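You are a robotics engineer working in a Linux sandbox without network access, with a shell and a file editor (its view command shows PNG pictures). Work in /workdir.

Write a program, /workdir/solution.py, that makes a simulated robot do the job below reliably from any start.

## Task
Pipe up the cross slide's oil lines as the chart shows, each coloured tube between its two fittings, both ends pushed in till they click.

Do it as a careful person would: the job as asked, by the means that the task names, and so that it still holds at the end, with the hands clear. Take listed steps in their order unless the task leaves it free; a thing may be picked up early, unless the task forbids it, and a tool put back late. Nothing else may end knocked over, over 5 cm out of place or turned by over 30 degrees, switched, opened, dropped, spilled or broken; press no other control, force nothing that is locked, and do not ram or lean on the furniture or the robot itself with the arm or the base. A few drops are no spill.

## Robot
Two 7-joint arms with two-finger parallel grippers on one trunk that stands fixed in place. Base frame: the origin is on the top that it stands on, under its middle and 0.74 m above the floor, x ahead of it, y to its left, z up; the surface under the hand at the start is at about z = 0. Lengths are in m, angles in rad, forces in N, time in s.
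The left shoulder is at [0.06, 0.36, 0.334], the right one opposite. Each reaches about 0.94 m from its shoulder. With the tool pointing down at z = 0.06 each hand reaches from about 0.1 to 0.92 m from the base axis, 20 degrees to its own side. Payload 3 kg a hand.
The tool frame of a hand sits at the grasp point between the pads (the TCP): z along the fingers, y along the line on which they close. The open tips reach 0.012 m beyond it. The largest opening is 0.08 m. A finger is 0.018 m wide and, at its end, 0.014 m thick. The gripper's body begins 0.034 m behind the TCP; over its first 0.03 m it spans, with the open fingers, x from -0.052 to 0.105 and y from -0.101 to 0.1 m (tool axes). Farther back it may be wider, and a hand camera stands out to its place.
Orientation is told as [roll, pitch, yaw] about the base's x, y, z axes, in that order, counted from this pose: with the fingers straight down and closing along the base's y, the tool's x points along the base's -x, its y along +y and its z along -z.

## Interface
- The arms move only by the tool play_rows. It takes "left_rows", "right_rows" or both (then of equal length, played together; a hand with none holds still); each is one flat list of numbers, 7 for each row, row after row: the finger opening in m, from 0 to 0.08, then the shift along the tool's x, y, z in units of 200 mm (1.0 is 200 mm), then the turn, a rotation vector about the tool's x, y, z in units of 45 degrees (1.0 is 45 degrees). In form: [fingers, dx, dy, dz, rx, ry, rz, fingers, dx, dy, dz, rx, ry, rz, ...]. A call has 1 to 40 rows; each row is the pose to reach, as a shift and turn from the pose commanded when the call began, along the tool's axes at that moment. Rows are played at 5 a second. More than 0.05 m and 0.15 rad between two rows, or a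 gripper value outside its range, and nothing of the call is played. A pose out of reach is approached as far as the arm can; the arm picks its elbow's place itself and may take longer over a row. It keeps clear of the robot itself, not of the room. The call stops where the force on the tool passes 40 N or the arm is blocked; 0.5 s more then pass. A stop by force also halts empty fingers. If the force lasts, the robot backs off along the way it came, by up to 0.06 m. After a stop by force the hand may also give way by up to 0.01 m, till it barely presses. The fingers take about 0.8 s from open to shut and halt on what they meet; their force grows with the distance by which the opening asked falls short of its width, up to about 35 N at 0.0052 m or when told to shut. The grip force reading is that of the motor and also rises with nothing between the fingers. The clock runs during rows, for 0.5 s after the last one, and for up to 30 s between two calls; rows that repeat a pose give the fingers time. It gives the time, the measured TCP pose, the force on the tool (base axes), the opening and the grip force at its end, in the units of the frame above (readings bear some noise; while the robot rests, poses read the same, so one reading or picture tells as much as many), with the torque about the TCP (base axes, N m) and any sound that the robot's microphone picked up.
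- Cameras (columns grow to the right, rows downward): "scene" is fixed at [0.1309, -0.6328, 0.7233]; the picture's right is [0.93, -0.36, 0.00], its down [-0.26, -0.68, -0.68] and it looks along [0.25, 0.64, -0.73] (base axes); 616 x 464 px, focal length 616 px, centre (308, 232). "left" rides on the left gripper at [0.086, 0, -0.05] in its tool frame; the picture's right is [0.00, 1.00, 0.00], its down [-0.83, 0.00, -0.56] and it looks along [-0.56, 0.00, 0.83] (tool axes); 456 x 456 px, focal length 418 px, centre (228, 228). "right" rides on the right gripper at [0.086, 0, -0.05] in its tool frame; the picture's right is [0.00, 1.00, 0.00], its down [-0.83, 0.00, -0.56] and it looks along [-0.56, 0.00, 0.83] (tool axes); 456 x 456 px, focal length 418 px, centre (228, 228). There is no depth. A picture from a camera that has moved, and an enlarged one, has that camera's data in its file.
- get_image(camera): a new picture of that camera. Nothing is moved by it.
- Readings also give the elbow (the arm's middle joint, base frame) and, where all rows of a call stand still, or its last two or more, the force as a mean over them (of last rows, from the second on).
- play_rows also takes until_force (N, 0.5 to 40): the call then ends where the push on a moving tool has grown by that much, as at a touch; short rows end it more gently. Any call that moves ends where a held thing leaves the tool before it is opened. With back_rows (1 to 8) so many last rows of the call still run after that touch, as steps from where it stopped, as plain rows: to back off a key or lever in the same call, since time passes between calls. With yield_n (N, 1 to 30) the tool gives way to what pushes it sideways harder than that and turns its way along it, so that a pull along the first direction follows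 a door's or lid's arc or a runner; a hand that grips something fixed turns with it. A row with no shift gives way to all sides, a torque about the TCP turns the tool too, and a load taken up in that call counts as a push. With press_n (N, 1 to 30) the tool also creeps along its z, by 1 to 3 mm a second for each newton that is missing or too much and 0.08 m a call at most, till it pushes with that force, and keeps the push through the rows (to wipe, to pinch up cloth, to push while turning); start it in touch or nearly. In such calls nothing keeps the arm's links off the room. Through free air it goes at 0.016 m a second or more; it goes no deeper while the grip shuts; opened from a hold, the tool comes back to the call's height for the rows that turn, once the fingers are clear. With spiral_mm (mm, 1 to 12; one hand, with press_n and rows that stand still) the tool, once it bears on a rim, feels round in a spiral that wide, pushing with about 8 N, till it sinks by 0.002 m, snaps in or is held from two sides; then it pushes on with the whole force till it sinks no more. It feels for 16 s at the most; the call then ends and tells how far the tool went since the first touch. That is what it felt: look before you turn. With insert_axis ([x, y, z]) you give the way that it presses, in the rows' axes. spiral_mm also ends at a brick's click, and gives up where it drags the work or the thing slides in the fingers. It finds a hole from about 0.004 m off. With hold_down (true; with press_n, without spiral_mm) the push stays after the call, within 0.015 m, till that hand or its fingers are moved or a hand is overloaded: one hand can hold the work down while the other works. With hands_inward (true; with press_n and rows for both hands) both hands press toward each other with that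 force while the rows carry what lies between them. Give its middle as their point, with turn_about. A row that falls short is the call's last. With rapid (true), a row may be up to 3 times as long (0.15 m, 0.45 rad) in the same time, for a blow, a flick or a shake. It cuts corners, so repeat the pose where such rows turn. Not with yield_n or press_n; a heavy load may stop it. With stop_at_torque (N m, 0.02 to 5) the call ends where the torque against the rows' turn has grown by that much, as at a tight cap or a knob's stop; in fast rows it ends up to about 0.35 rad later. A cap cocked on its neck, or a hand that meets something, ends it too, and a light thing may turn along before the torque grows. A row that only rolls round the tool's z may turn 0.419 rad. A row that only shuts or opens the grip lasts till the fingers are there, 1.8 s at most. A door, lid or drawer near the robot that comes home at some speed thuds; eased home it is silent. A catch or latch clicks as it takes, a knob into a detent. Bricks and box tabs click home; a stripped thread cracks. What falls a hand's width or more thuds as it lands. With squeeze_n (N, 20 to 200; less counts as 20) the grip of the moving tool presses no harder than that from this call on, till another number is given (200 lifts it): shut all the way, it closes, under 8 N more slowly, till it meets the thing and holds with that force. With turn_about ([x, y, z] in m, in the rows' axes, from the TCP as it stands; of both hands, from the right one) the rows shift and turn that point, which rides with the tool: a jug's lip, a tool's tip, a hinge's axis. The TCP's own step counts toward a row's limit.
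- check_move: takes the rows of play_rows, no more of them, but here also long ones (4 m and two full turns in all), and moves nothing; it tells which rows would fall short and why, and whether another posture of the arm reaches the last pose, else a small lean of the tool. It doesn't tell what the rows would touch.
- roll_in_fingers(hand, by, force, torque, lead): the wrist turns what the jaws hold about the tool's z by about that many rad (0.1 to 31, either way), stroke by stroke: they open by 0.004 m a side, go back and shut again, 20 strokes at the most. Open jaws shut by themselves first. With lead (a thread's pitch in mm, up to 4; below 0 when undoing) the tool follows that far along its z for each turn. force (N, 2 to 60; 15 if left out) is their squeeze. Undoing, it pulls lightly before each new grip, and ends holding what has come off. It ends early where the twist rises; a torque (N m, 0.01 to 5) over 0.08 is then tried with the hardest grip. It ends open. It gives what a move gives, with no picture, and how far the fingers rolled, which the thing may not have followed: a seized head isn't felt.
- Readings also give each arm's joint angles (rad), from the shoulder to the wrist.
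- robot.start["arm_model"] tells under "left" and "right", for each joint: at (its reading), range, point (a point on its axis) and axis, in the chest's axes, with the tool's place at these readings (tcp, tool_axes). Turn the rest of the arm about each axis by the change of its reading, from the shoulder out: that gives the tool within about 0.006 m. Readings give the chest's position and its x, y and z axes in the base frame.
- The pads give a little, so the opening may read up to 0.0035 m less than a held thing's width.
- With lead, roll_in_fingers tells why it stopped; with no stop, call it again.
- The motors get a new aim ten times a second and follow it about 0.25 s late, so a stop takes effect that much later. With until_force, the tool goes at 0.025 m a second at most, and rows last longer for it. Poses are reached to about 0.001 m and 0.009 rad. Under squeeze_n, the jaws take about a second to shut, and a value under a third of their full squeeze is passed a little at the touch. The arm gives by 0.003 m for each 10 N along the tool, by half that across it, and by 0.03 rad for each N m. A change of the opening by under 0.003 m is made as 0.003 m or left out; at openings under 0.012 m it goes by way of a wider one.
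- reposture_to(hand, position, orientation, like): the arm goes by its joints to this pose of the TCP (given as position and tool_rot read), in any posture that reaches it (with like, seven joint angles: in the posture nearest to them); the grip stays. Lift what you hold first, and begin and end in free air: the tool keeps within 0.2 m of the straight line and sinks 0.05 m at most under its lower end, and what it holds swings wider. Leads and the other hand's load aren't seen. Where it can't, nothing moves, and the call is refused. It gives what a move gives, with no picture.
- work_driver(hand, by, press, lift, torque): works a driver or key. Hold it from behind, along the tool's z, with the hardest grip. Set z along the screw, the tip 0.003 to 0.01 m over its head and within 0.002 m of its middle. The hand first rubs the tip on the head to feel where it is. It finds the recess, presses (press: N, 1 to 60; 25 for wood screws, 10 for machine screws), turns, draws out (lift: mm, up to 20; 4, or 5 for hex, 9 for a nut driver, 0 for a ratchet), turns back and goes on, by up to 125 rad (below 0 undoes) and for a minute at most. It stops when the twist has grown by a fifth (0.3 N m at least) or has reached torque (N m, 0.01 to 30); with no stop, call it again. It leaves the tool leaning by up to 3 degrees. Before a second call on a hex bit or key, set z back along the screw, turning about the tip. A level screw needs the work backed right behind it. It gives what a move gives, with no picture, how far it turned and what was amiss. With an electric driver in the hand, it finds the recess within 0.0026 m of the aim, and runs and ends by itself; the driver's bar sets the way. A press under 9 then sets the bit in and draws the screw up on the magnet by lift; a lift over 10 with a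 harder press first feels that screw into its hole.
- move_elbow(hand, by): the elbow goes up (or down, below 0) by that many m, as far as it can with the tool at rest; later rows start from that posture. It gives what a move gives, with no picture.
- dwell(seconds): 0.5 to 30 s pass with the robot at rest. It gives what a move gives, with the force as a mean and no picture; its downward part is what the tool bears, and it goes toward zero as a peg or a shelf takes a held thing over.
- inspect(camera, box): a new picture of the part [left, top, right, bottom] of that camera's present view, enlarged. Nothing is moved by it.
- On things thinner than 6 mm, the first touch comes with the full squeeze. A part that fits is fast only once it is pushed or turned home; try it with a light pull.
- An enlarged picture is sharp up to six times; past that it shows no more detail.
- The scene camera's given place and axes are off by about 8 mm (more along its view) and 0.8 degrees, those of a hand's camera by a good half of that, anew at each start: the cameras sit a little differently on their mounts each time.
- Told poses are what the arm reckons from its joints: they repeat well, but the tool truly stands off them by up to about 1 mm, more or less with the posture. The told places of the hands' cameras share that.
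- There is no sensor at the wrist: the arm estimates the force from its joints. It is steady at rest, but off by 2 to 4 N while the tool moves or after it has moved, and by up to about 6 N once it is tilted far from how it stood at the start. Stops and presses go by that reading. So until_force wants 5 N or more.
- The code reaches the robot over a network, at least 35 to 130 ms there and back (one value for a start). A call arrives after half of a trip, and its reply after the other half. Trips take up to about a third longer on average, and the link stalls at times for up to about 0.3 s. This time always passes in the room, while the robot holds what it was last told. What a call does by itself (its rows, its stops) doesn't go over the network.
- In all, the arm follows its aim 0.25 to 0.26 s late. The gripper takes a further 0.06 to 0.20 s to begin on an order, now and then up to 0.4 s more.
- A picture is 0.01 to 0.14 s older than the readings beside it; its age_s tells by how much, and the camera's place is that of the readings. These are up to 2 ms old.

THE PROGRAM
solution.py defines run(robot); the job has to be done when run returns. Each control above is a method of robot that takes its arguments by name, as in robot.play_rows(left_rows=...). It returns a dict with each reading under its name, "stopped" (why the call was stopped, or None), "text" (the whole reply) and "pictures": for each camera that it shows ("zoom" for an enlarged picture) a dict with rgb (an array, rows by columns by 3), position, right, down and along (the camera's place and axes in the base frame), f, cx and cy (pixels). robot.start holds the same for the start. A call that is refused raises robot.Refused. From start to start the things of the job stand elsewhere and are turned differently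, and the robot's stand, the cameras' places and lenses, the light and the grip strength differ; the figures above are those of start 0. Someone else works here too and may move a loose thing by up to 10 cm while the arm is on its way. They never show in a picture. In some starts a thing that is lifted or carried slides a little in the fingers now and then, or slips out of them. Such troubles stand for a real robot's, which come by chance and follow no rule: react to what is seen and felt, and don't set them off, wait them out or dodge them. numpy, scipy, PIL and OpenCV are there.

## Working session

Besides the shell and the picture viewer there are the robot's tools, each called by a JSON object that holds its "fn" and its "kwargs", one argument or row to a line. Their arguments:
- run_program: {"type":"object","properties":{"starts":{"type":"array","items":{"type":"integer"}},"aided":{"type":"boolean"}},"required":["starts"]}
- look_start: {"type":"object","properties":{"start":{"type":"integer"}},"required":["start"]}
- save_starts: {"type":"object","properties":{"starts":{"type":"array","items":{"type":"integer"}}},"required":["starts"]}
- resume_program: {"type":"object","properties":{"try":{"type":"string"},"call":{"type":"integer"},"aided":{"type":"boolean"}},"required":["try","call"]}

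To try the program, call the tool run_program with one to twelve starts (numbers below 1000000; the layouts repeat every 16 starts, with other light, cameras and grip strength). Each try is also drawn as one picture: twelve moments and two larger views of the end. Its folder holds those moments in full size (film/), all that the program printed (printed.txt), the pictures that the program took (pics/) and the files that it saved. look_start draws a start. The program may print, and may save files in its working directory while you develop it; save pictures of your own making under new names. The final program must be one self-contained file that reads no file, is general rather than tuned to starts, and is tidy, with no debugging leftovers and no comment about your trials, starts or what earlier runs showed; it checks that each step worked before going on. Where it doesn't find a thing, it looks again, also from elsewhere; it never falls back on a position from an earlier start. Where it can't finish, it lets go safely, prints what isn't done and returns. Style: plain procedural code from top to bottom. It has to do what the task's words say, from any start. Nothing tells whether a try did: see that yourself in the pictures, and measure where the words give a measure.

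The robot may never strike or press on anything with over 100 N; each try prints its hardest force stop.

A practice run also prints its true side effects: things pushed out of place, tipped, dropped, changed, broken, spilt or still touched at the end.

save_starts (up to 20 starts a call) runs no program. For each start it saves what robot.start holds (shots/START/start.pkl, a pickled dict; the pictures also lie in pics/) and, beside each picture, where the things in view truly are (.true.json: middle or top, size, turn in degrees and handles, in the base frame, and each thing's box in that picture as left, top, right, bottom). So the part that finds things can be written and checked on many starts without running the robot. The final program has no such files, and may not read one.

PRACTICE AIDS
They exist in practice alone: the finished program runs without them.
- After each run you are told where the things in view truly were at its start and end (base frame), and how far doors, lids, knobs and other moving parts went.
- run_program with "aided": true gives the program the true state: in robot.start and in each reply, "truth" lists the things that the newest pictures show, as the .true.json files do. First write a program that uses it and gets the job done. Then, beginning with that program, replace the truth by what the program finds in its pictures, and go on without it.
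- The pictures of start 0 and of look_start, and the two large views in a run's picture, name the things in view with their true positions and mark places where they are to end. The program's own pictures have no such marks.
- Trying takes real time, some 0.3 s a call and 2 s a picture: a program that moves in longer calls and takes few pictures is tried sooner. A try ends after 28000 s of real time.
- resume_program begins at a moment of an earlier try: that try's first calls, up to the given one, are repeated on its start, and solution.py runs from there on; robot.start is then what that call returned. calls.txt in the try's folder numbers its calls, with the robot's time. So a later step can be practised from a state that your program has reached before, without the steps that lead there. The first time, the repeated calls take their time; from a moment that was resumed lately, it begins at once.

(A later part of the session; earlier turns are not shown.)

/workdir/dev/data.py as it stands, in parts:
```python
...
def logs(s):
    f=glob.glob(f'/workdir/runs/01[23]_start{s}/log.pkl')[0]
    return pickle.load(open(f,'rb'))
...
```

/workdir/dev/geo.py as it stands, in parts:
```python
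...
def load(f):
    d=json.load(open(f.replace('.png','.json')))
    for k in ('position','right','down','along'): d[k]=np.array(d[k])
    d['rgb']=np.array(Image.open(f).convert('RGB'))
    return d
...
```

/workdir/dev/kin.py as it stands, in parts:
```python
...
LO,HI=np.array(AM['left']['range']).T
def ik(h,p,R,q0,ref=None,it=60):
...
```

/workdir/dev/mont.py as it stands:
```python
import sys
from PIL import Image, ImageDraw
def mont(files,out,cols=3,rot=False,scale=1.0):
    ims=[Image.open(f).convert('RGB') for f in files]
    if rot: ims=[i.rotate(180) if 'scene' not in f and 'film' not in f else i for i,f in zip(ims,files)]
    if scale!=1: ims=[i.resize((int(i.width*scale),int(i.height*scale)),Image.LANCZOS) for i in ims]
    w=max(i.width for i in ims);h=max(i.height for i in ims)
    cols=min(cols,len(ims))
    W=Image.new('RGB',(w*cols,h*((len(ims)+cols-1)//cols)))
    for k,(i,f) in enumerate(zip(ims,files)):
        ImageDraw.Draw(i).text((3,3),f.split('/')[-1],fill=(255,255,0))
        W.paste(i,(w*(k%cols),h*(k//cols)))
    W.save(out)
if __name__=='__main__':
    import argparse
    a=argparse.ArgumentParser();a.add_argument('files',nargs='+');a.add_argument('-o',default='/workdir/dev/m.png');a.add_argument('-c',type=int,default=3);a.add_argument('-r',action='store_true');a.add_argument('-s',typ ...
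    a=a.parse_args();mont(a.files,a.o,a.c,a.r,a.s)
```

View /workdir/dev/o0.png

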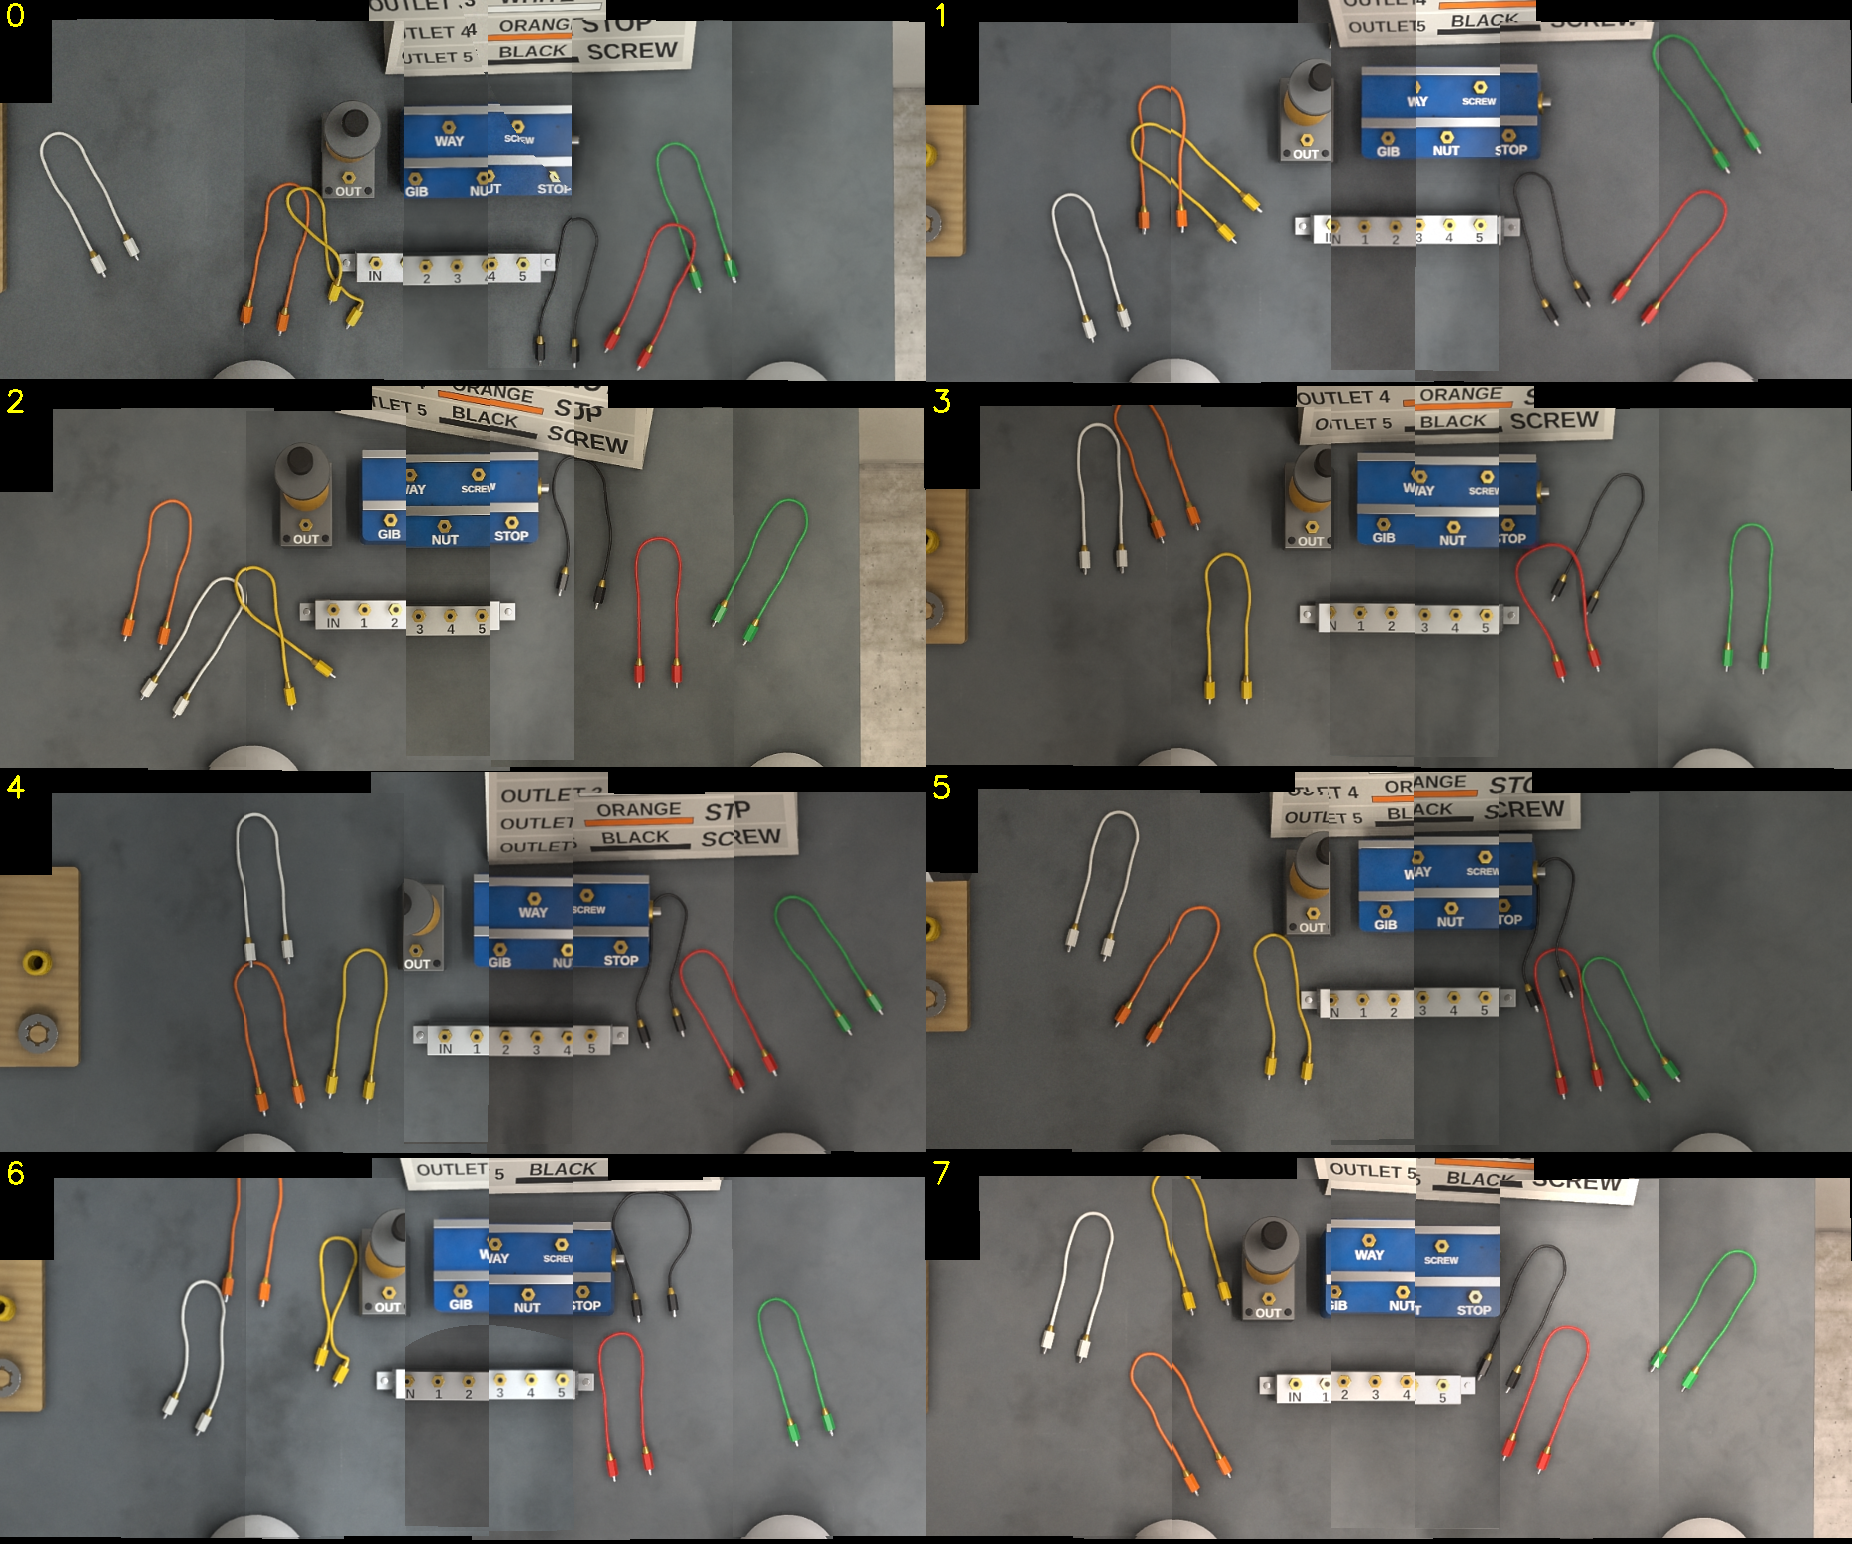

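View /workdir/dev/o1.png

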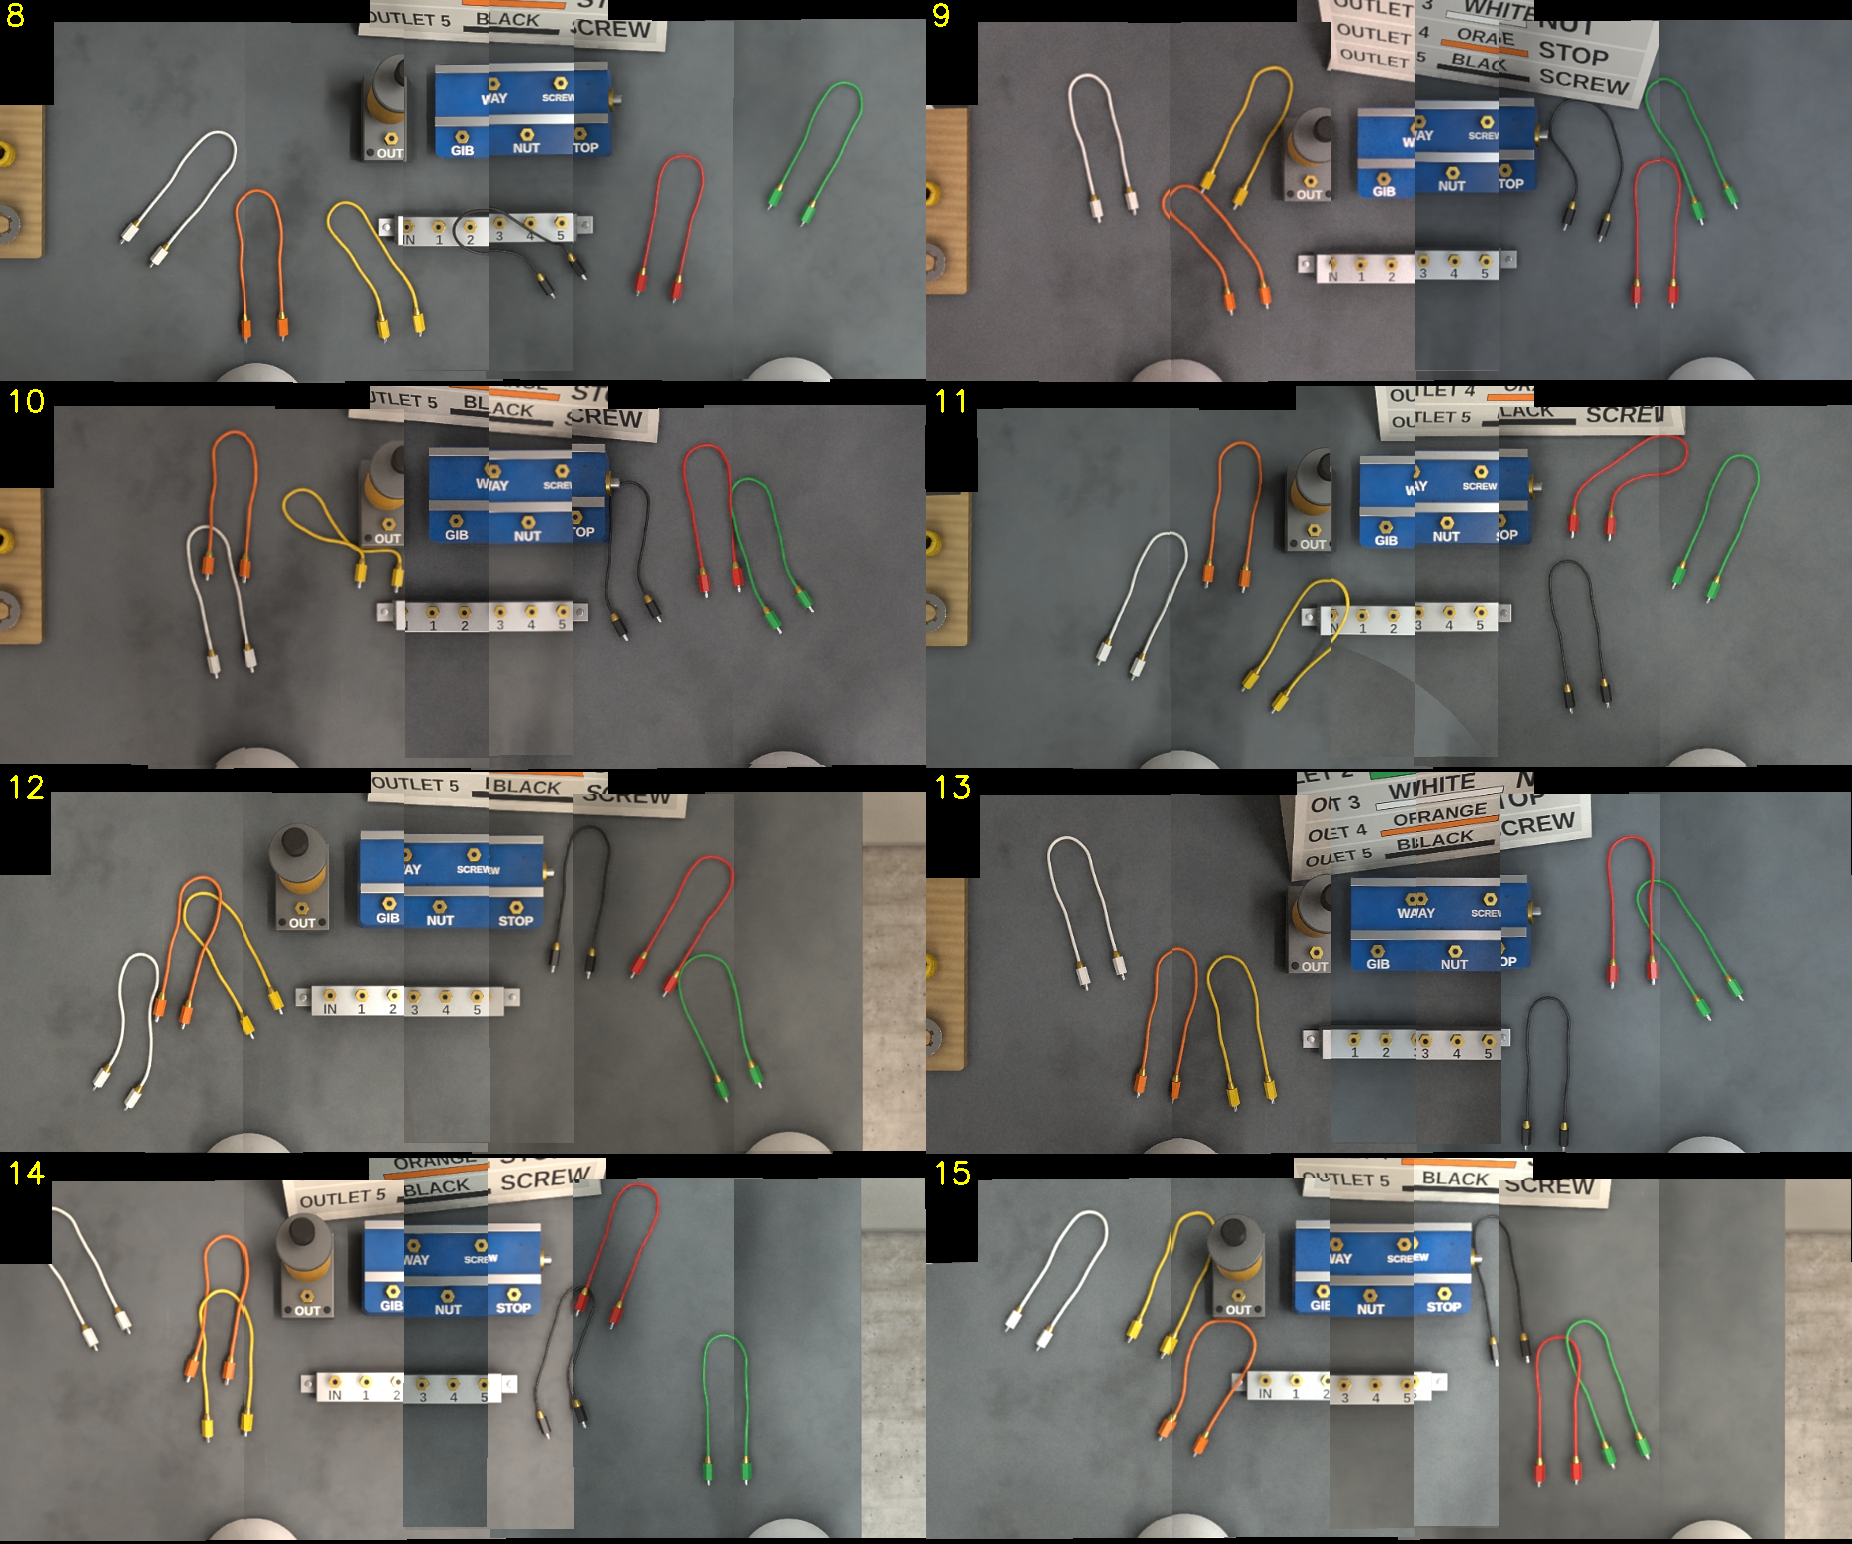

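```bash
cd /workdir; python3 - <<'E'
import json,glob,pickle,numpy as np
for s in range(16):
    seen={}
    for f in glob.glob(f'shots/{s}/pics/*.true.json'):
        d=json.load(open(f))
        for t in (d if isinstance(d,list) else d.get('things',d)):
            if 'tube' not in t['name']: seen[t['name']]={k:v for k,v in t.items() if k not in('name','box')}
    import sys;sys.path.insert(0,'dev');from data import logs
    for e in logs(s):
        for t in e['truth'] or []:
            if 'tube' not in t['name']: seen[t['name']]={k:v for k,v in t.items() if k not in('name','box')}
    print(s,str(seen)[:330])
E
python3 dev/mont.py -c 3 -s 0.9 shots/{0,1,2,3,4,6}/pics/000_scene.png
```

```text
0 {}
1 {}
2 {}
3 {}
4 {}
5 {}
6 {}
7 {}
8 {}
9 {}
10 {}
11 {}
12 {}
13 {}
14 {'oil line chart': {'centre': [0.649, 0.111, 0.133], 'size': [0.42, 0.193, 0.265], 'yaw': -84.0, 'tilt': 0, 'foot_top_z': [0.0, 0.265]}}
15 {}
```

View /workdir/dev/m.png

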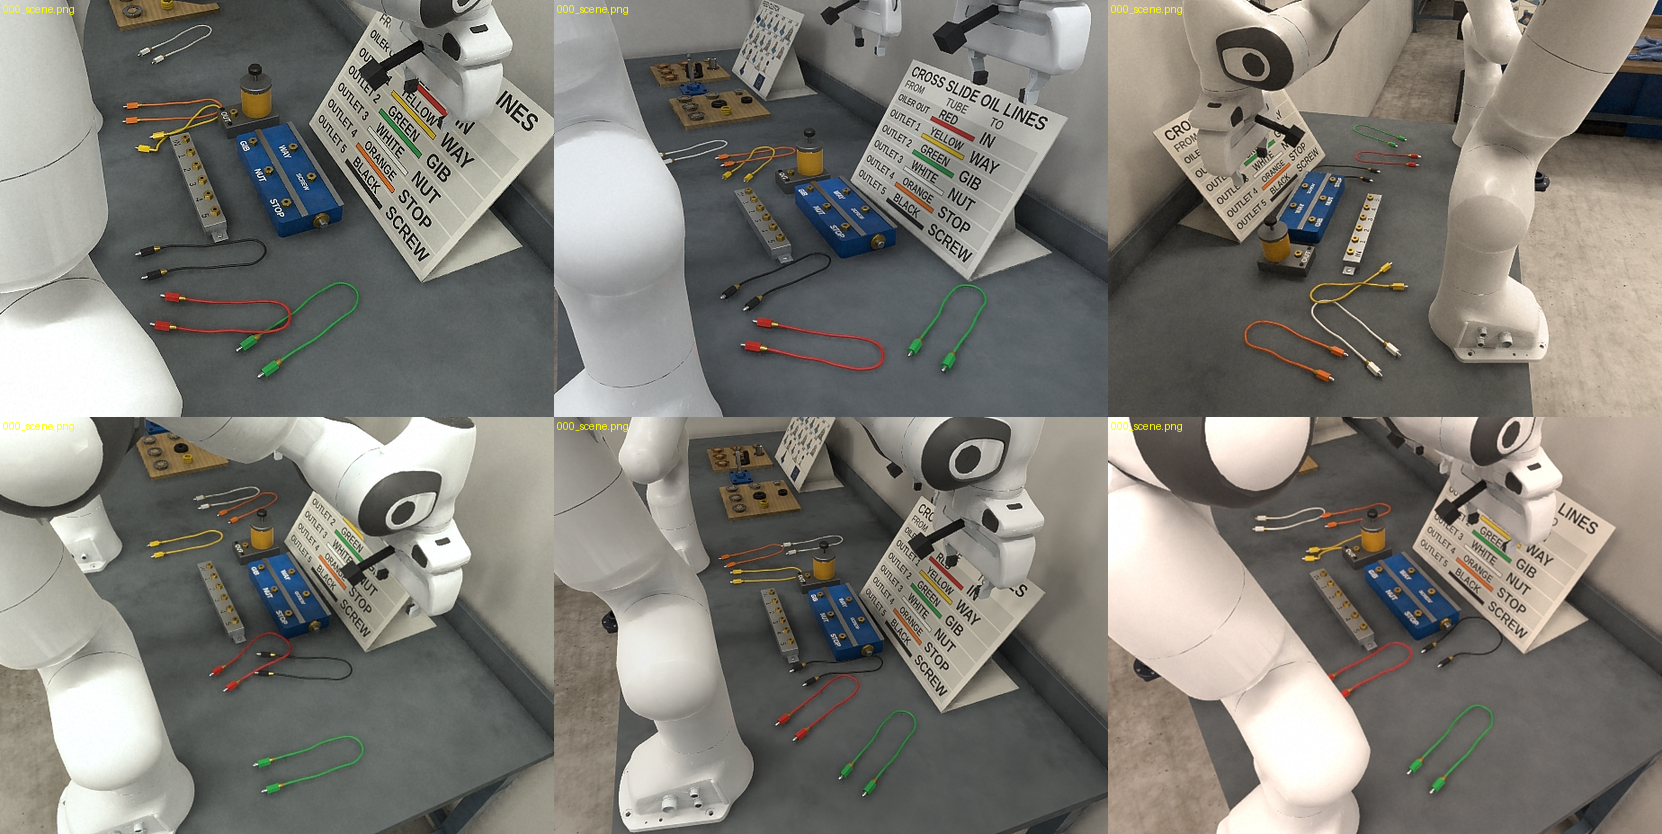

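```bash
cd /workdir; cat > dev/t3.py <<'E'
import sys;sys.path.insert(0,'/workdir/dev')
from data import *
from scipy import ndimage as ndi
from scipy.optimize import least_squares
from scipy.spatial.transform import Rotation as Rot
F0={'OUT':[429.83,185.54,39.6],'GIB':[432.19,79.13,48.16],'NUT':[431.25,-5.09,48.13],'STOP':[430.15,-89.24,48.11],'WAY':[494.96,36.43,48.13],'SCREW':[494.03,-47.75,48.42],'IN':[320.78,151.38,34],'1':[320.31,111.35,34],'2':[319.72,71.07,34],'3':[319.24,31.12,34],'4':[318.95,-8.96,34],'5':[318.37,-49.04,34]}
names=list(F0);M=np.array([F0[n] for n in names])/1000;M[:,:2]-=M[6:].mean(0)[:2]
M=M@Rot.from_rotvec([0,0,np.radians(0.7)]).as_matrix().T
def cam(p):
    return dict(rgb=p['rgb'],eye=np.array(p['position']),axes=np.c_[p['right'],p['down'],p['along']],f=p['f'],c=np.array([p['cx'],p['cy']]))
def proj(c,P):
    d=(P-c['eye'])@c['axes'];return c['c']+c['f']*d[...,:2]/d[...,2:]
def plane(c,uv,z):
    d=np.c_[(uv-c['c'])/c['f'],np.ones(len(uv))]@c['axes'].T
    return c['eye']+d*((z-c['eye'][2])/d[:,2:])
def bores(rgb):
    f=cv2.GaussianBlur(rgb.astype(np.float32),(0,0),0.6)
    f*=np.median(f.mean(2))/np.median(f.reshape(-1,3),0)
    yel=(np.minimum(f[...,0],f[...,1])-f[...,2])
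    rel=yel/(f[...,0]+10)
    m=(rel>0.25)&(yel>18)&(f[...,1]>0.55*f[...,0])
    holes=ndi.binary_fill_holes(m)&~m
    lab,n=ndi.label(holes);out=[]
    for i,sl in enumerate(ndi.find_objects(lab)):
        a=(lab[sl]==i+1);A=a.sum()
        if A<10 or A>900: continue
        y,x=np.nonzero(a)
        out.append((x.mean()+sl[1].start+.5,y.mean()+sl[0].start+.5))
    return np.array(out).reshape(-1,2)
def fix(c,m):
    return dict(c,eye=c['eye']+c['axes']@m[:3],axes=c['axes']@Rot.from_rotvec(m[3:]).as_matrix())
def match(c,b,X):
    best=(0,)
    G=plane(c,b,0.04)[:,:2];E=plane(c,proj(c,X),0.04)[:,:2]
    for g in G:
        for e in E:
            d=np.linalg.norm(E[:,None]+g-e-G[None],axis=2).min(1)
            s=np.maximum(0,1-d/0.008).sum()
            if s>best[0]:best=(s,g-e)
    return best
rel=[]
for s in range(16):
    L=[e for e in logs(s) if e['tag'] in('rig','c1','c2','c3')]
    cams=[dict(cam(e['pic']),h=int(e['hand']=='right')) for e in L]
    B=[bores(c['rgb']) for c in cams]
    X0=M+[0.33,0.05,0]
    for _ in range(2): sc,d=match(cams[0],B[0],X0);X0=X0+[*d,0]
    obs=[]
    for i,(c,b) in enumerate(zip(cams,B)):
        _,d=match(c,b,X0);uv=proj(c,X0+[*d,0])
        for j in range(12):
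            dd=np.hypot(*(b-uv[j]).T);k=dd.argmin()
            if dd[k]<8: obs.append((i,j,*b[k]))
    o=np.array(obs);I=o[:,0].astype(int);J=o[:,1].astype(int)
    def res(x):
        X=x[12:].reshape(-1,3);out=[]
        for i,c in enumerate(cams):
            out.append((proj(fix(c,x[6*c['h']:6*c['h']+6]),X[J[I==i]])-o[I==i,2:]).ravel())
        return np.concatenate(out+[x[:12]/np.tile([.005]*3+[.01]*3,2)*0.5,(X-X0).ravel()/0.05])
    r=least_squares(res,np.r_[np.zeros(12),X0.ravel()],loss='soft_l1',x_scale=0.001)
    X=r.x[12:].reshape(-1,3);e=r.fun[:2*len(o)].reshape(-1,2)
    ctr=X[6:].mean(0);u=X[6]-X[11];yaw=np.arctan2(-u[0],u[1])
    Y=(X-ctr)@Rot.from_rotvec([0,0,yaw]).as_matrix();rel.append(Y)
    print(s,round(sc,1),len(o),np.round(ctr*1000,1),round(np.degrees(yaw),2),np.round(r.x[:12]*1000,1),'view',np.round(np.std([e[I==i].mean(0) for i in range(8)]),2),'in',np.round(np.mean([e[I==i].std(0) for i in range(8)]),2),[round(c['f']) for c in cams[::4]])
rel=np.array(rel)*1000
for n,m,sd in zip(names,np.median(rel,0),rel.std(0)):print(n,np.round(m,1),np.round(sd,1))
E
python3 dev/t3.py
```

```text
0 10.7 80 [268.6 102.1  35.2] -0.44 [ 5.4  4.6 -4.2 13.  -3.   2.1  1.5  4.4 -2.9  8.  -6.2 14.9] view 0.73 in 0.36 [418, 418]
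1 9.5 87 [319.   50.1  33.7] -0.2 [-3.4 -0.5 -8.1 -0.5 -4.6  2.5  4.3  0.9 -2.7 -2.1  2.  -2.2] view 0.77 in 0.21 [418, 418]
2 10.3 77 [317.7 149.8  33.9] 0.25 [-3.  -3.4 -8.4 -2.9  2.2  5.1 -1.9  3.6  0.8 -0.3  3.3  0.6] view 0.63 in 0.41 [418, 418]
3 8.3 90 [319.7  50.6  35. ] -0.11 [-0.8  4.2 -1.5  3.7  2.4 -3.6  0.5  4.4 -6.4 -1.4  5.3 -2.9] view 0.52 in 0.21 [418, 418]
4 10.4 86 [2.684e+02 2.000e-01 3.210e+01] -0.34 [ 3.  -2.9  6.2 -1.4  2.7  4.5  1.4 -1.2  1.2 -2.7  0.2 -3.1] view 0.55 in 0.27 [418, 418]
5 11.5 94 [319.7  51.   32.7] -0.28 [ 4.8  2.5 -4.2 -3.  -5.   7.3  0.8 -2.6  0.5 -5.9 -2.5  5. ] view 0.79 in 0.24 [418, 418]
6 7.9 89 [319.8  48.8  34.6] 0.69 [ -0.1  -1.8  -0.7   6.    6.5  -8.3   0.9  -1.2  -8.7   0.    5.2 -17.5] view 0.36 in 0.19 [418, 418]
7 9.8 75 [320.2 100.8  36.2] -0.51 [ -1.    6.9  -6.2   9.5  -7.8   7.1  -4.6   1.8   0.1   9.2 -12.1   3.1] view 0.51 in 0.24 [418, 418]
8 8.9 85 [318.8  50.2  33. ] -0.33 [ 3.2 -1.6  2.3 -4.5  5.6  5.3  2.1  3.4 -5.1 13.1  1.  14.2] view 0.75 in 0.26 [418, 418]
9 9.8 83 [269.2  50.2  32.4] -0.22 [ 0.5  0.4 -7.3 -3.4 -2.8 -1.9  3.1 -5.3  1.1 -0.1 -5.6 -2.6] view 0.6 in 0.29 [418, 418]
10 8.2 89 [318.9  49.5  37.2] 0.64 [ -0.6   7.6  -2.5  17.1   8.5  -0.7  -2.    4.3   7.5  11.6   3.7 -11.7] view 0.71 in 0.32 [418, 418]
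11 10.5 89 [318.4  50.1  31. ] 0.11 [ -2.7   0.4  -3.5 -10.7  11.4  -8.9  -4.   -0.9  -1.4  -3.1  -4.   -2.5] view 1.23 in 0.38 [418, 418]
12 10.3 77 [317.8 149.6  32.2] 0.54 [-5.5 -1.2  6.2  1.8  0.5 -9.7 -0.1 -2.9  0.3 -2.6  9.3 -8. ] view 0.32 in 0.2 [418, 418]
13 9.4 89 [269.   49.9  34.3] -0.09 [ 3.5  4.   9.6  4.  -1.4 -2.3 -3.9  3.5  4.1  2.  -6.4 -1.9] view 0.64 in 0.28 [418, 418]
14 9.8 74 [319.3 150.1  34. ] -0.02 [-1.3 -1.7 -2.  -2.2  5.7  4.4 -0.   5.3 -3.5  8.   8.1 -0.1] view 0.37 in 0.31 [418, 418]
15 10.5 73 [319.8 151.1  36.6] -0.24 [  0.7   6.2 -10.2  17.3  15.6  -4.4   0.8   5.2  -0.5   7.7  -0.9   3.1] view 0.79 in 0.32 [418, 418]
OUT [108.1 135.2   6.2] [0.5 0.9 1.1]
GIB [112.3  29.   14.2] [0.4 0.3 0.5]
NUT [112.1 -55.   14.3] [0.3 0.3 0.5]
STOP [ 112.1 -139.3   14. ] [0.5 0.6 0.6]
WAY [175.3 -13.1  14.5] [0.7 0.3 0.5]
SCREW [175.4 -97.2  14. ] [0.6 0.5 0.7]
IN [ 0.000e+00  1.002e+02 -1.000e-01] [0.1 0.5 0.8]
1 [-0.  60.1  0. ] [0.1 0.4 0.5]
2 [-0.  20.1 -0.1] [0.1 0.2 0.5]
3 [ -0. -20.   0.] [0.1 0.2 0.4]
4 [  0.  -60.1  -0. ] [0.1 0.3 0.4]
5 [   0.  -100.2   -0. ] [0.1 0.4 0.4]
```

```bash
cd /workdir; cat > dev/t4.py <<'E'
import sys;sys.path.insert(0,'/workdir/dev')
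from data import *
cols=['red','yellow','green','white','orange','black']
out={c:[] for c in cols}
for s in range(16):
    L=logs(s);done=set()
    for e in L:
        if e['tag'] not in('outer','inner','rig'):continue
        c=e['pic']
        for t in e['truth']:
            if 'tube end' not in t['name']:continue
            ctr=np.array(t['centre']);a=np.radians(t['yaw']+270);ax=np.array([np.cos(a),np.sin(a),0]);l=np.array([-ax[1],ax[0],0])
            P=ctr+np.arange(-35,35,.5)[:,None,None]*ax/1000+np.arange(-20,20,.5)[None,:,None]*l/1000
            d=P-np.array(c['position']);w=d@np.array(c['along'])
            u=c['cx']+c['f']*(d@np.array(c['right']))/w-.5;v=c['cy']+c['f']*(d@np.array(c['down']))/w-.5
            if u.min()<0 or v.min()<0 or u.max()>455 or v.max()>455:continue
            out[t['name'].split()[0]].append(cv2.remap(c['rgb'],u.astype(np.float32),v.astype(np.float32),cv2.INTER_LINEAR))
rows=[]
for c in cols:
    print(c,len(out[c]));k=np.linspace(0,len(out[c])-1,22).astype(int)
    rows.append(np.hstack([out[c][i] for i in k]))
cv2.imwrite('dev/m.png',np.vstack(rows)[...,::-1])
E
python3 dev/t4.py
```

```text
red 77
yellow 78
green 57
white 46
orange 64
black 5
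```

View /workdir/dev/m.png

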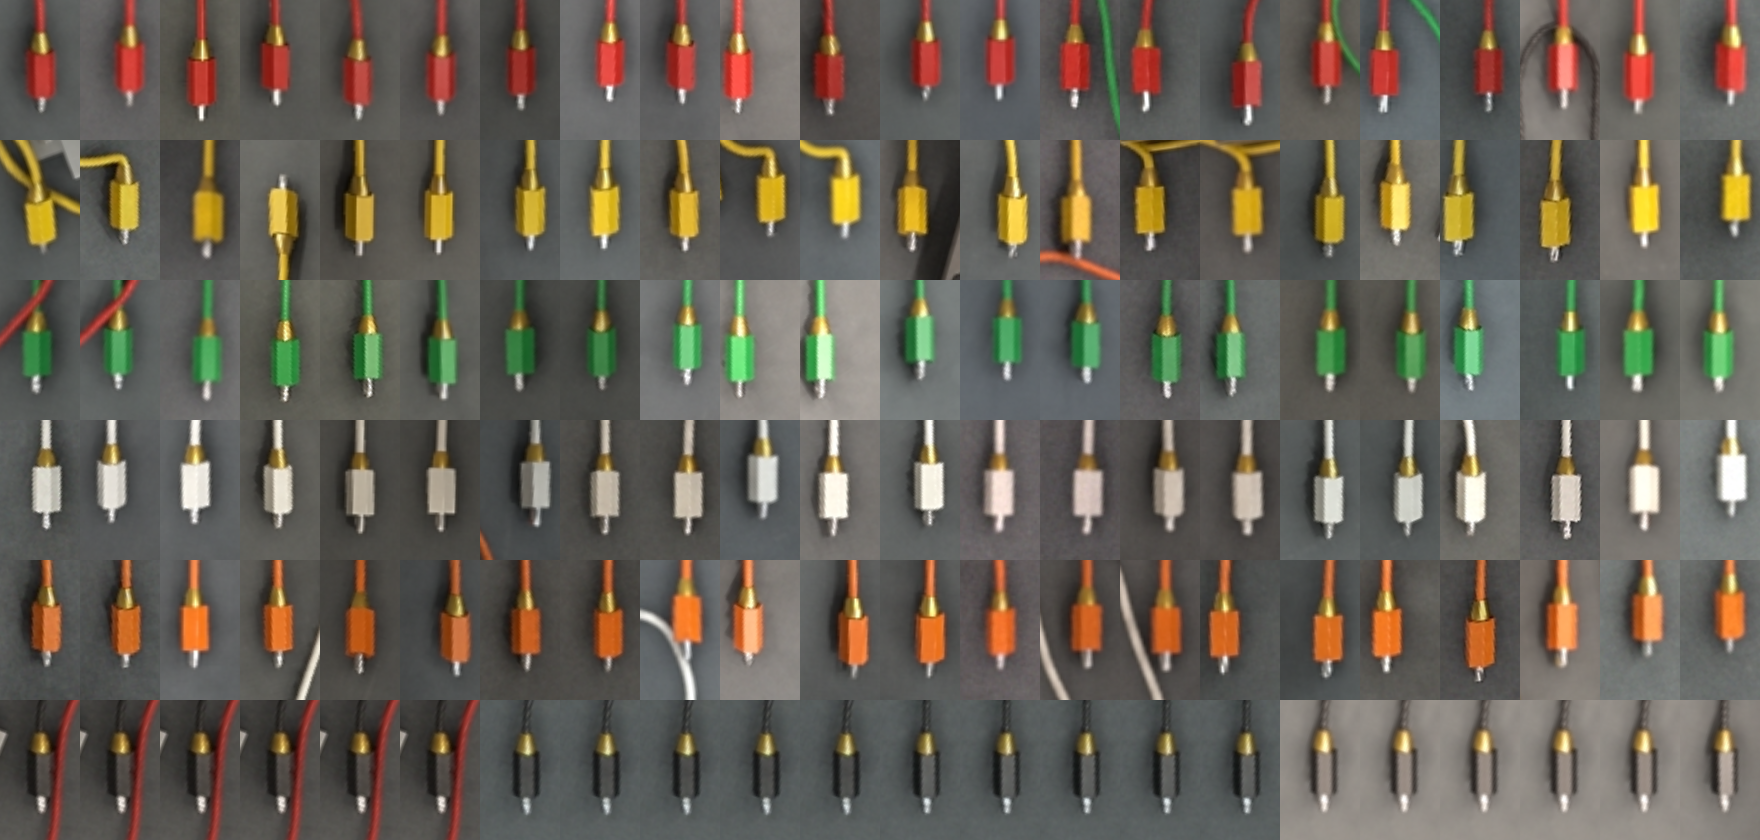

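```bash
cd /workdir; cat > dev/t5.py <<'E'
import sys;sys.path.insert(0,'/workdir/dev')
from data import *
from scipy import ndimage as ndi
def cam(p):
    return dict(rgb=p['rgb'],eye=np.array(p['position']),axes=np.c_[p['right'],p['down'],p['along']],f=p['f'],c=np.array([p['cx'],p['cy']]))
def project(c,P):
    d=(P-c['eye'])@c['axes'];return c['c']+c['f']*d[...,:2]/d[...,2:]
def sample(pic,P):
    uv=(project(pic,P)-.5).astype(np.float32)
    return cv2.remap(pic['rgb'].astype(np.float32),uv,None,cv2.INTER_LINEAR,borderMode=cv2.BORDER_REPLICATE)
def ramp(x,a,b): return np.clip((x-a)/(b-a),0,1).astype(np.float32)
HUES={'red':(-20,11),'orange':(14,33),'yellow':(37,62),'green':(95,165),'brass':(30,62)}
def tints(img,grey):
    rgb=(img/grey).astype(np.float32)
    hue,sat,val=cv2.split(cv2.cvtColor(rgb,cv2.COLOR_RGB2HSV))
    hue=(hue+60)%360-60
    lum=rgb.mean(2);chroma=sat*val
    t={n:ramp(hue,a-3,a+1)*ramp(hue,b+3,b-1)*ramp(sat,.15,.5)*ramp(chroma,.1,.5) for n,(a,b) in HUES.items()}
    plain=ramp(sat,.45,.25)
    t['white']=plain*ramp(lum,1.1,1.8)
    t['black']=ramp(chroma,.45,.2)*ramp(lum,1.1,.6)
    t['steel']=plain*ramp(lum,.9,1.8)
    return t
def kernels(yaw,res,colour):
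    g=np.arange(-round(.026/res),round(.026/res)+1)*res*1000
    x,y=np.meshgrid(g,g,indexing='ij');s=x*np.cos(yaw)+y*np.sin(yaw);w=abs(y*np.cos(yaw)-x*np.sin(yaw))
    out=[]
    for name,mid,half,r in((colour,0,11,6.7),('brass',-15,4,4+(s+15)/4),('steel',15.7,4.7,2.5)):
        d=np.maximum(abs(s-mid)-half,w-r)
        inside=ramp(d,500*res,-500*res);around=ramp(d,3+500*res,3-500*res)-inside
        if name=='black':inside*=ramp(d,-3.5,-2.5)
        around*=ramp(w,2,3) if name==colour else ramp(abs(s),11,12)
        if name=='brass' and colour=='yellow':around*=ramp(w,2,3)
        out.append((name,inside/inside.sum()-around/around.sum()))
    return out
def match(pic,colour,centre,half,res,z,yaws):
    g=np.arange(-half,half,res);P=np.stack(np.broadcast_arrays(centre[0]+g[:,None],centre[1]+g[None,:],z),-1)
    img=sample(pic,P);grey=np.median(img.reshape(-1,3),0)
    t=tints(img,grey)
    best=np.full(P.shape[:2],-1.);arg=np.zeros(P.shape[:2]);parts=np.zeros(P.shape)
    for yaw in yaws:
        r=np.stack([cv2.filter2D(t[n],-1,k) for n,k in kernels(yaw,res,colour)],-1)
        sc=np.cbrt(np.clip(r,1e-3,1).prod(-1));m=sc>best;best[m]=sc[m];arg[m]=yaw;parts[m]=r[m]
    pk=(best==ndi.maximum_filter(best,int(.02/res)))&(best>.1)
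    return sorted([(best[i,j],P[i,j],arg[i,j],parts[i,j]) for i,j in zip(*np.nonzero(pk))],key=lambda e:-e[0])
if __name__=='__main__':
  for s in range(16):
    L=[e for e in logs(s) if e['tag'] in('outer','inner')];line=f'{s:2d} '
    for col in ['red','yellow','green','white','orange','black']:
        found=[]
        for e in L:
            if (e['hand']=='left')!=(col in('yellow','white','orange')):continue
            c=cam(e['pic']);found+=match(c,col,c['eye'],.24,.001,.006,np.radians(np.arange(0,360,10)))
        found.sort(key=lambda e:-e[0]);keep=[]
        for f in found:
            if all(np.linalg.norm(f[1]-k[1])>.02 for k in keep):keep.append(f)
        line+=col[0]+':'+' '.join(f'{k[0]:.2f}' for k in (keep+[[0]]*3)[:3])+' | '
    print(line)
E
time python3 dev/t5.py
```

```text
 0 r:0.58 0.54 0.00 | y:0.44 0.39 0.37 | g:0.67 0.63 0.00 | w:0.73 0.72 0.50 | o:0.53 0.53 0.26 | b:0.31 0.29 0.28 | 
 1 r:0.50 0.48 0.16 | y:0.63 0.58 0.31 | g:0.67 0.66 0.16 | w:0.69 0.69 0.49 | o:0.64 0.58 0.27 | b:0.48 0.45 0.32 | 
 2 r:0.60 0.59 0.11 | y:0.56 0.52 0.48 | g:0.59 0.53 0.13 | w:0.67 0.59 0.49 | o:0.57 0.56 0.19 | b:0.33 0.30 0.28 | 
 3 r:0.63 0.62 0.00 | y:0.52 0.46 0.42 | g:0.61 0.53 0.00 | w:0.71 0.69 0.54 | o:0.61 0.58 0.24 | b:0.38 0.32 0.30 | 
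 4 r:0.64 0.62 0.12 | y:0.48 0.44 0.28 | g:0.67 0.63 0.00 | w:0.66 0.65 0.48 | o:0.56 0.54 0.27 | b:0.48 0.43 0.32 | 
 5 r:0.63 0.63 0.13 | y:0.46 0.46 0.40 | g:0.64 0.63 0.11 | w:0.64 0.62 0.52 | o:0.59 0.59 0.24 | b:0.54 0.40 0.31 | 
 6 r:0.68 0.67 0.00 | y:0.48 0.46 0.29 | g:0.67 0.63 0.13 | w:0.68 0.66 0.49 | o:0.60 0.49 0.23 | b:0.51 0.44 0.32 | 
 7 r:0.47 0.47 0.00 | y:0.56 0.53 0.34 | g:0.47 0.43 0.17 | w:0.60 0.58 0.47 | o:0.58 0.55 0.24 | b:0.29 0.28 0.24 | 
 8 r:0.50 0.46 0.00 | y:0.45 0.43 0.42 | g:0.51 0.51 0.15 | w:0.61 0.59 0.54 | o:0.45 0.44 0.34 | b:0.32 0.30 0.30 | 
 9 r:0.61 0.61 0.20 | y:0.55 0.52 0.33 | g:0.72 0.63 0.19 | w:0.73 0.70 0.54 | o:0.62 0.61 0.28 | b:0.41 0.40 0.31 | 
10 r:0.63 0.61 0.00 | y:0.53 0.53 0.35 | g:0.65 0.63 0.11 | w:0.75 0.75 0.56 | o:0.59 0.58 0.32 | b:0.48 0.45 0.31 | 
11 r:0.61 0.60 0.14 | y:0.44 0.43 0.43 | g:0.62 0.60 0.14 | w:0.61 0.60 0.46 | o:0.58 0.58 0.31 | b:0.41 0.38 0.32 | 
12 r:0.61 0.60 0.00 | y:0.56 0.51 0.36 | g:0.69 0.69 0.11 | w:0.62 0.60 0.50 | o:0.55 0.52 0.39 | b:0.37 0.31 0.28 | 
13 r:0.71 0.65 0.10 | y:0.52 0.52 0.38 | g:0.69 0.68 0.00 | w:0.67 0.66 0.49 | o:0.53 0.51 0.25 | b:0.32 0.29 0.28 | 
14 r:0.61 0.60 0.00 | y:0.53 0.46 0.45 | g:0.62 0.60 0.15 | w:0.67 0.65 0.47 | o:0.56 0.48 0.45 | b:0.43 0.41 0.28 | 
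15 r:0.54 0.50 0.00 | y:0.47 0.47 0.41 | g:0.70 0.70 0.00 | w:0.54 0.52 0.43 | o:0.52 0.49 0.21 | b:0.33 0.28 0.28 | 
real	3m56.974s
user	3m54.347s
sys	0m0.593s
```

```bash
cd /workdir/dev; cat > t6.py <<'E'
from kin import *
def R(y,t): return Rot.from_euler('xyz',[0,t,y]).as_matrix()@np.diag([-1.,1,-1])
q0=np.array([0,0,0,2.3,0,1,0])
for pos in ([0.18,0.36],[0.2,0.3],[0.24,0.36],[0.28,0.36],[0.31,0.36],[0.2,0.5],[0.18,0.19],[0.14,0.16]):
  for yaw in (0,35,-35):
    res=None
    for t in range(0,55,5):
        q,e=ik('left',np.array([*pos,0.0135]),R(np.radians(yaw),np.radians(t)),q0,it=80)
        if e<5e-4 and np.minimum(q-LO,HI-q).min()>0.03: res=(t,np.round(q,2));break
    print(pos,yaw,res)
print(LO,HI)
E
python3 t6.py; grep -n "check_move" -r ../runs/*/calls.txt | head -3
```

```text
[0.18, 0.36] 0 (45, array([ 0.  ,  0.29, -0.  ,  2.97,  0.  ,  0.66, -0.  ]))
[0.18, 0.36] 35 (45, array([-0.13,  0.29, -0.07,  2.99,  0.5 ,  0.67, -0.12]))
[0.18, 0.36] -35 (45, array([ 0.13,  0.29,  0.06,  2.99, -0.5 ,  0.67,  0.11]))
[0.2, 0.3] 0 (40, array([0.1 , 0.27, 0.16, 2.96, 0.22, 0.61, 0.04]))
[0.2, 0.3] 35 (10, array([ 0.45,  0.26,  0.21,  3.  ,  2.04,  0.13, -0.79]))
[0.2, 0.3] -35 (35, array([ 0.2 ,  0.23,  0.18,  3.  , -0.33,  0.54,  0.12]))
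[0.24, 0.36] 0 (30, array([ 0.  ,  0.22, -0.  ,  2.99,  0.  ,  0.46, -0.  ]))
[0.24, 0.36] 35 (10, array([ 0.15,  0.25,  0.16,  3.  ,  1.61,  0.1 , -0.7 ]))
[0.24, 0.36] -35 (10, array([-0.16,  0.25, -0.16,  3.  , -1.61,  0.1 ,  0.7 ]))
[0.28, 0.36] 0 (20, array([ 0.  ,  0.21, -0.  ,  2.99,  0.  ,  0.3 , -0.  ]))
[0.28, 0.36] 35 (10, array([ 0.01,  0.25,  0.22,  2.99,  1.16,  0.08, -0.33]))
[0.28, 0.36] -35 (10, array([ 0.  ,  0.25, -0.23,  2.99, -1.16,  0.08,  0.33]))
[0.31, 0.36] 0 (10, array([ 0.01,  0.23, -0.  ,  3.  ,  0.02,  0.08, -0.01]))
[0.31, 0.36] 35 (10, array([-0.07,  0.25,  0.21,  2.96,  0.8 ,  0.09, -0.06]))
[0.31, 0.36] -35 (10, array([ 0.1 ,  0.25, -0.23,  2.97, -0.77,  0.09,  0.04]))
[0.2, 0.5] 0 (5, array([-0.85,  0.31, -0.23,  2.89, -2.02,  0.01,  0.95]))
[0.2, 0.5] 35 (25, array([-0.3 ,  0.23, -0.36,  2.99,  0.15,  0.38, -0.21]))
[0.2, 0.5] -35 (5, array([-0.87,  0.3 , -0.16,  2.87, -2.22,  0.05,  0.58]))
[0.18, 0.19] 0 (5, array([ 0.93,  0.32,  0.29,  2.86,  2.02, -0.01, -0.8 ]))
[0.18, 0.19] 35 (5, array([ 0.99,  0.31,  0.19,  2.84,  2.24,  0.04, -0.46]))
[0.18, 0.19] -35 (25, array([ 0.35,  0.24,  0.45,  2.98, -0.05,  0.38,  0.26]))
[0.14, 0.16] 0 (5, array([ 1.12,  0.33,  0.31,  2.84,  2.07, -0.01, -0.66]))
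[0.14, 0.16] 35 (5, array([ 1.21,  0.32,  0.19,  2.81,  2.32,  0.03, -0.33]))
[0.14, 0.16] -35 (25, array([0.4 , 0.27, 0.59, 2.97, 0.03, 0.35, 0.36]))
[-2.86234 -1.72788 -2.86234  0.10472 -2.86234 -0.57596 -3.64774] [2.86234 1.72788 2.86234 3.03687 2.86234 3.12414 2.07694]
```

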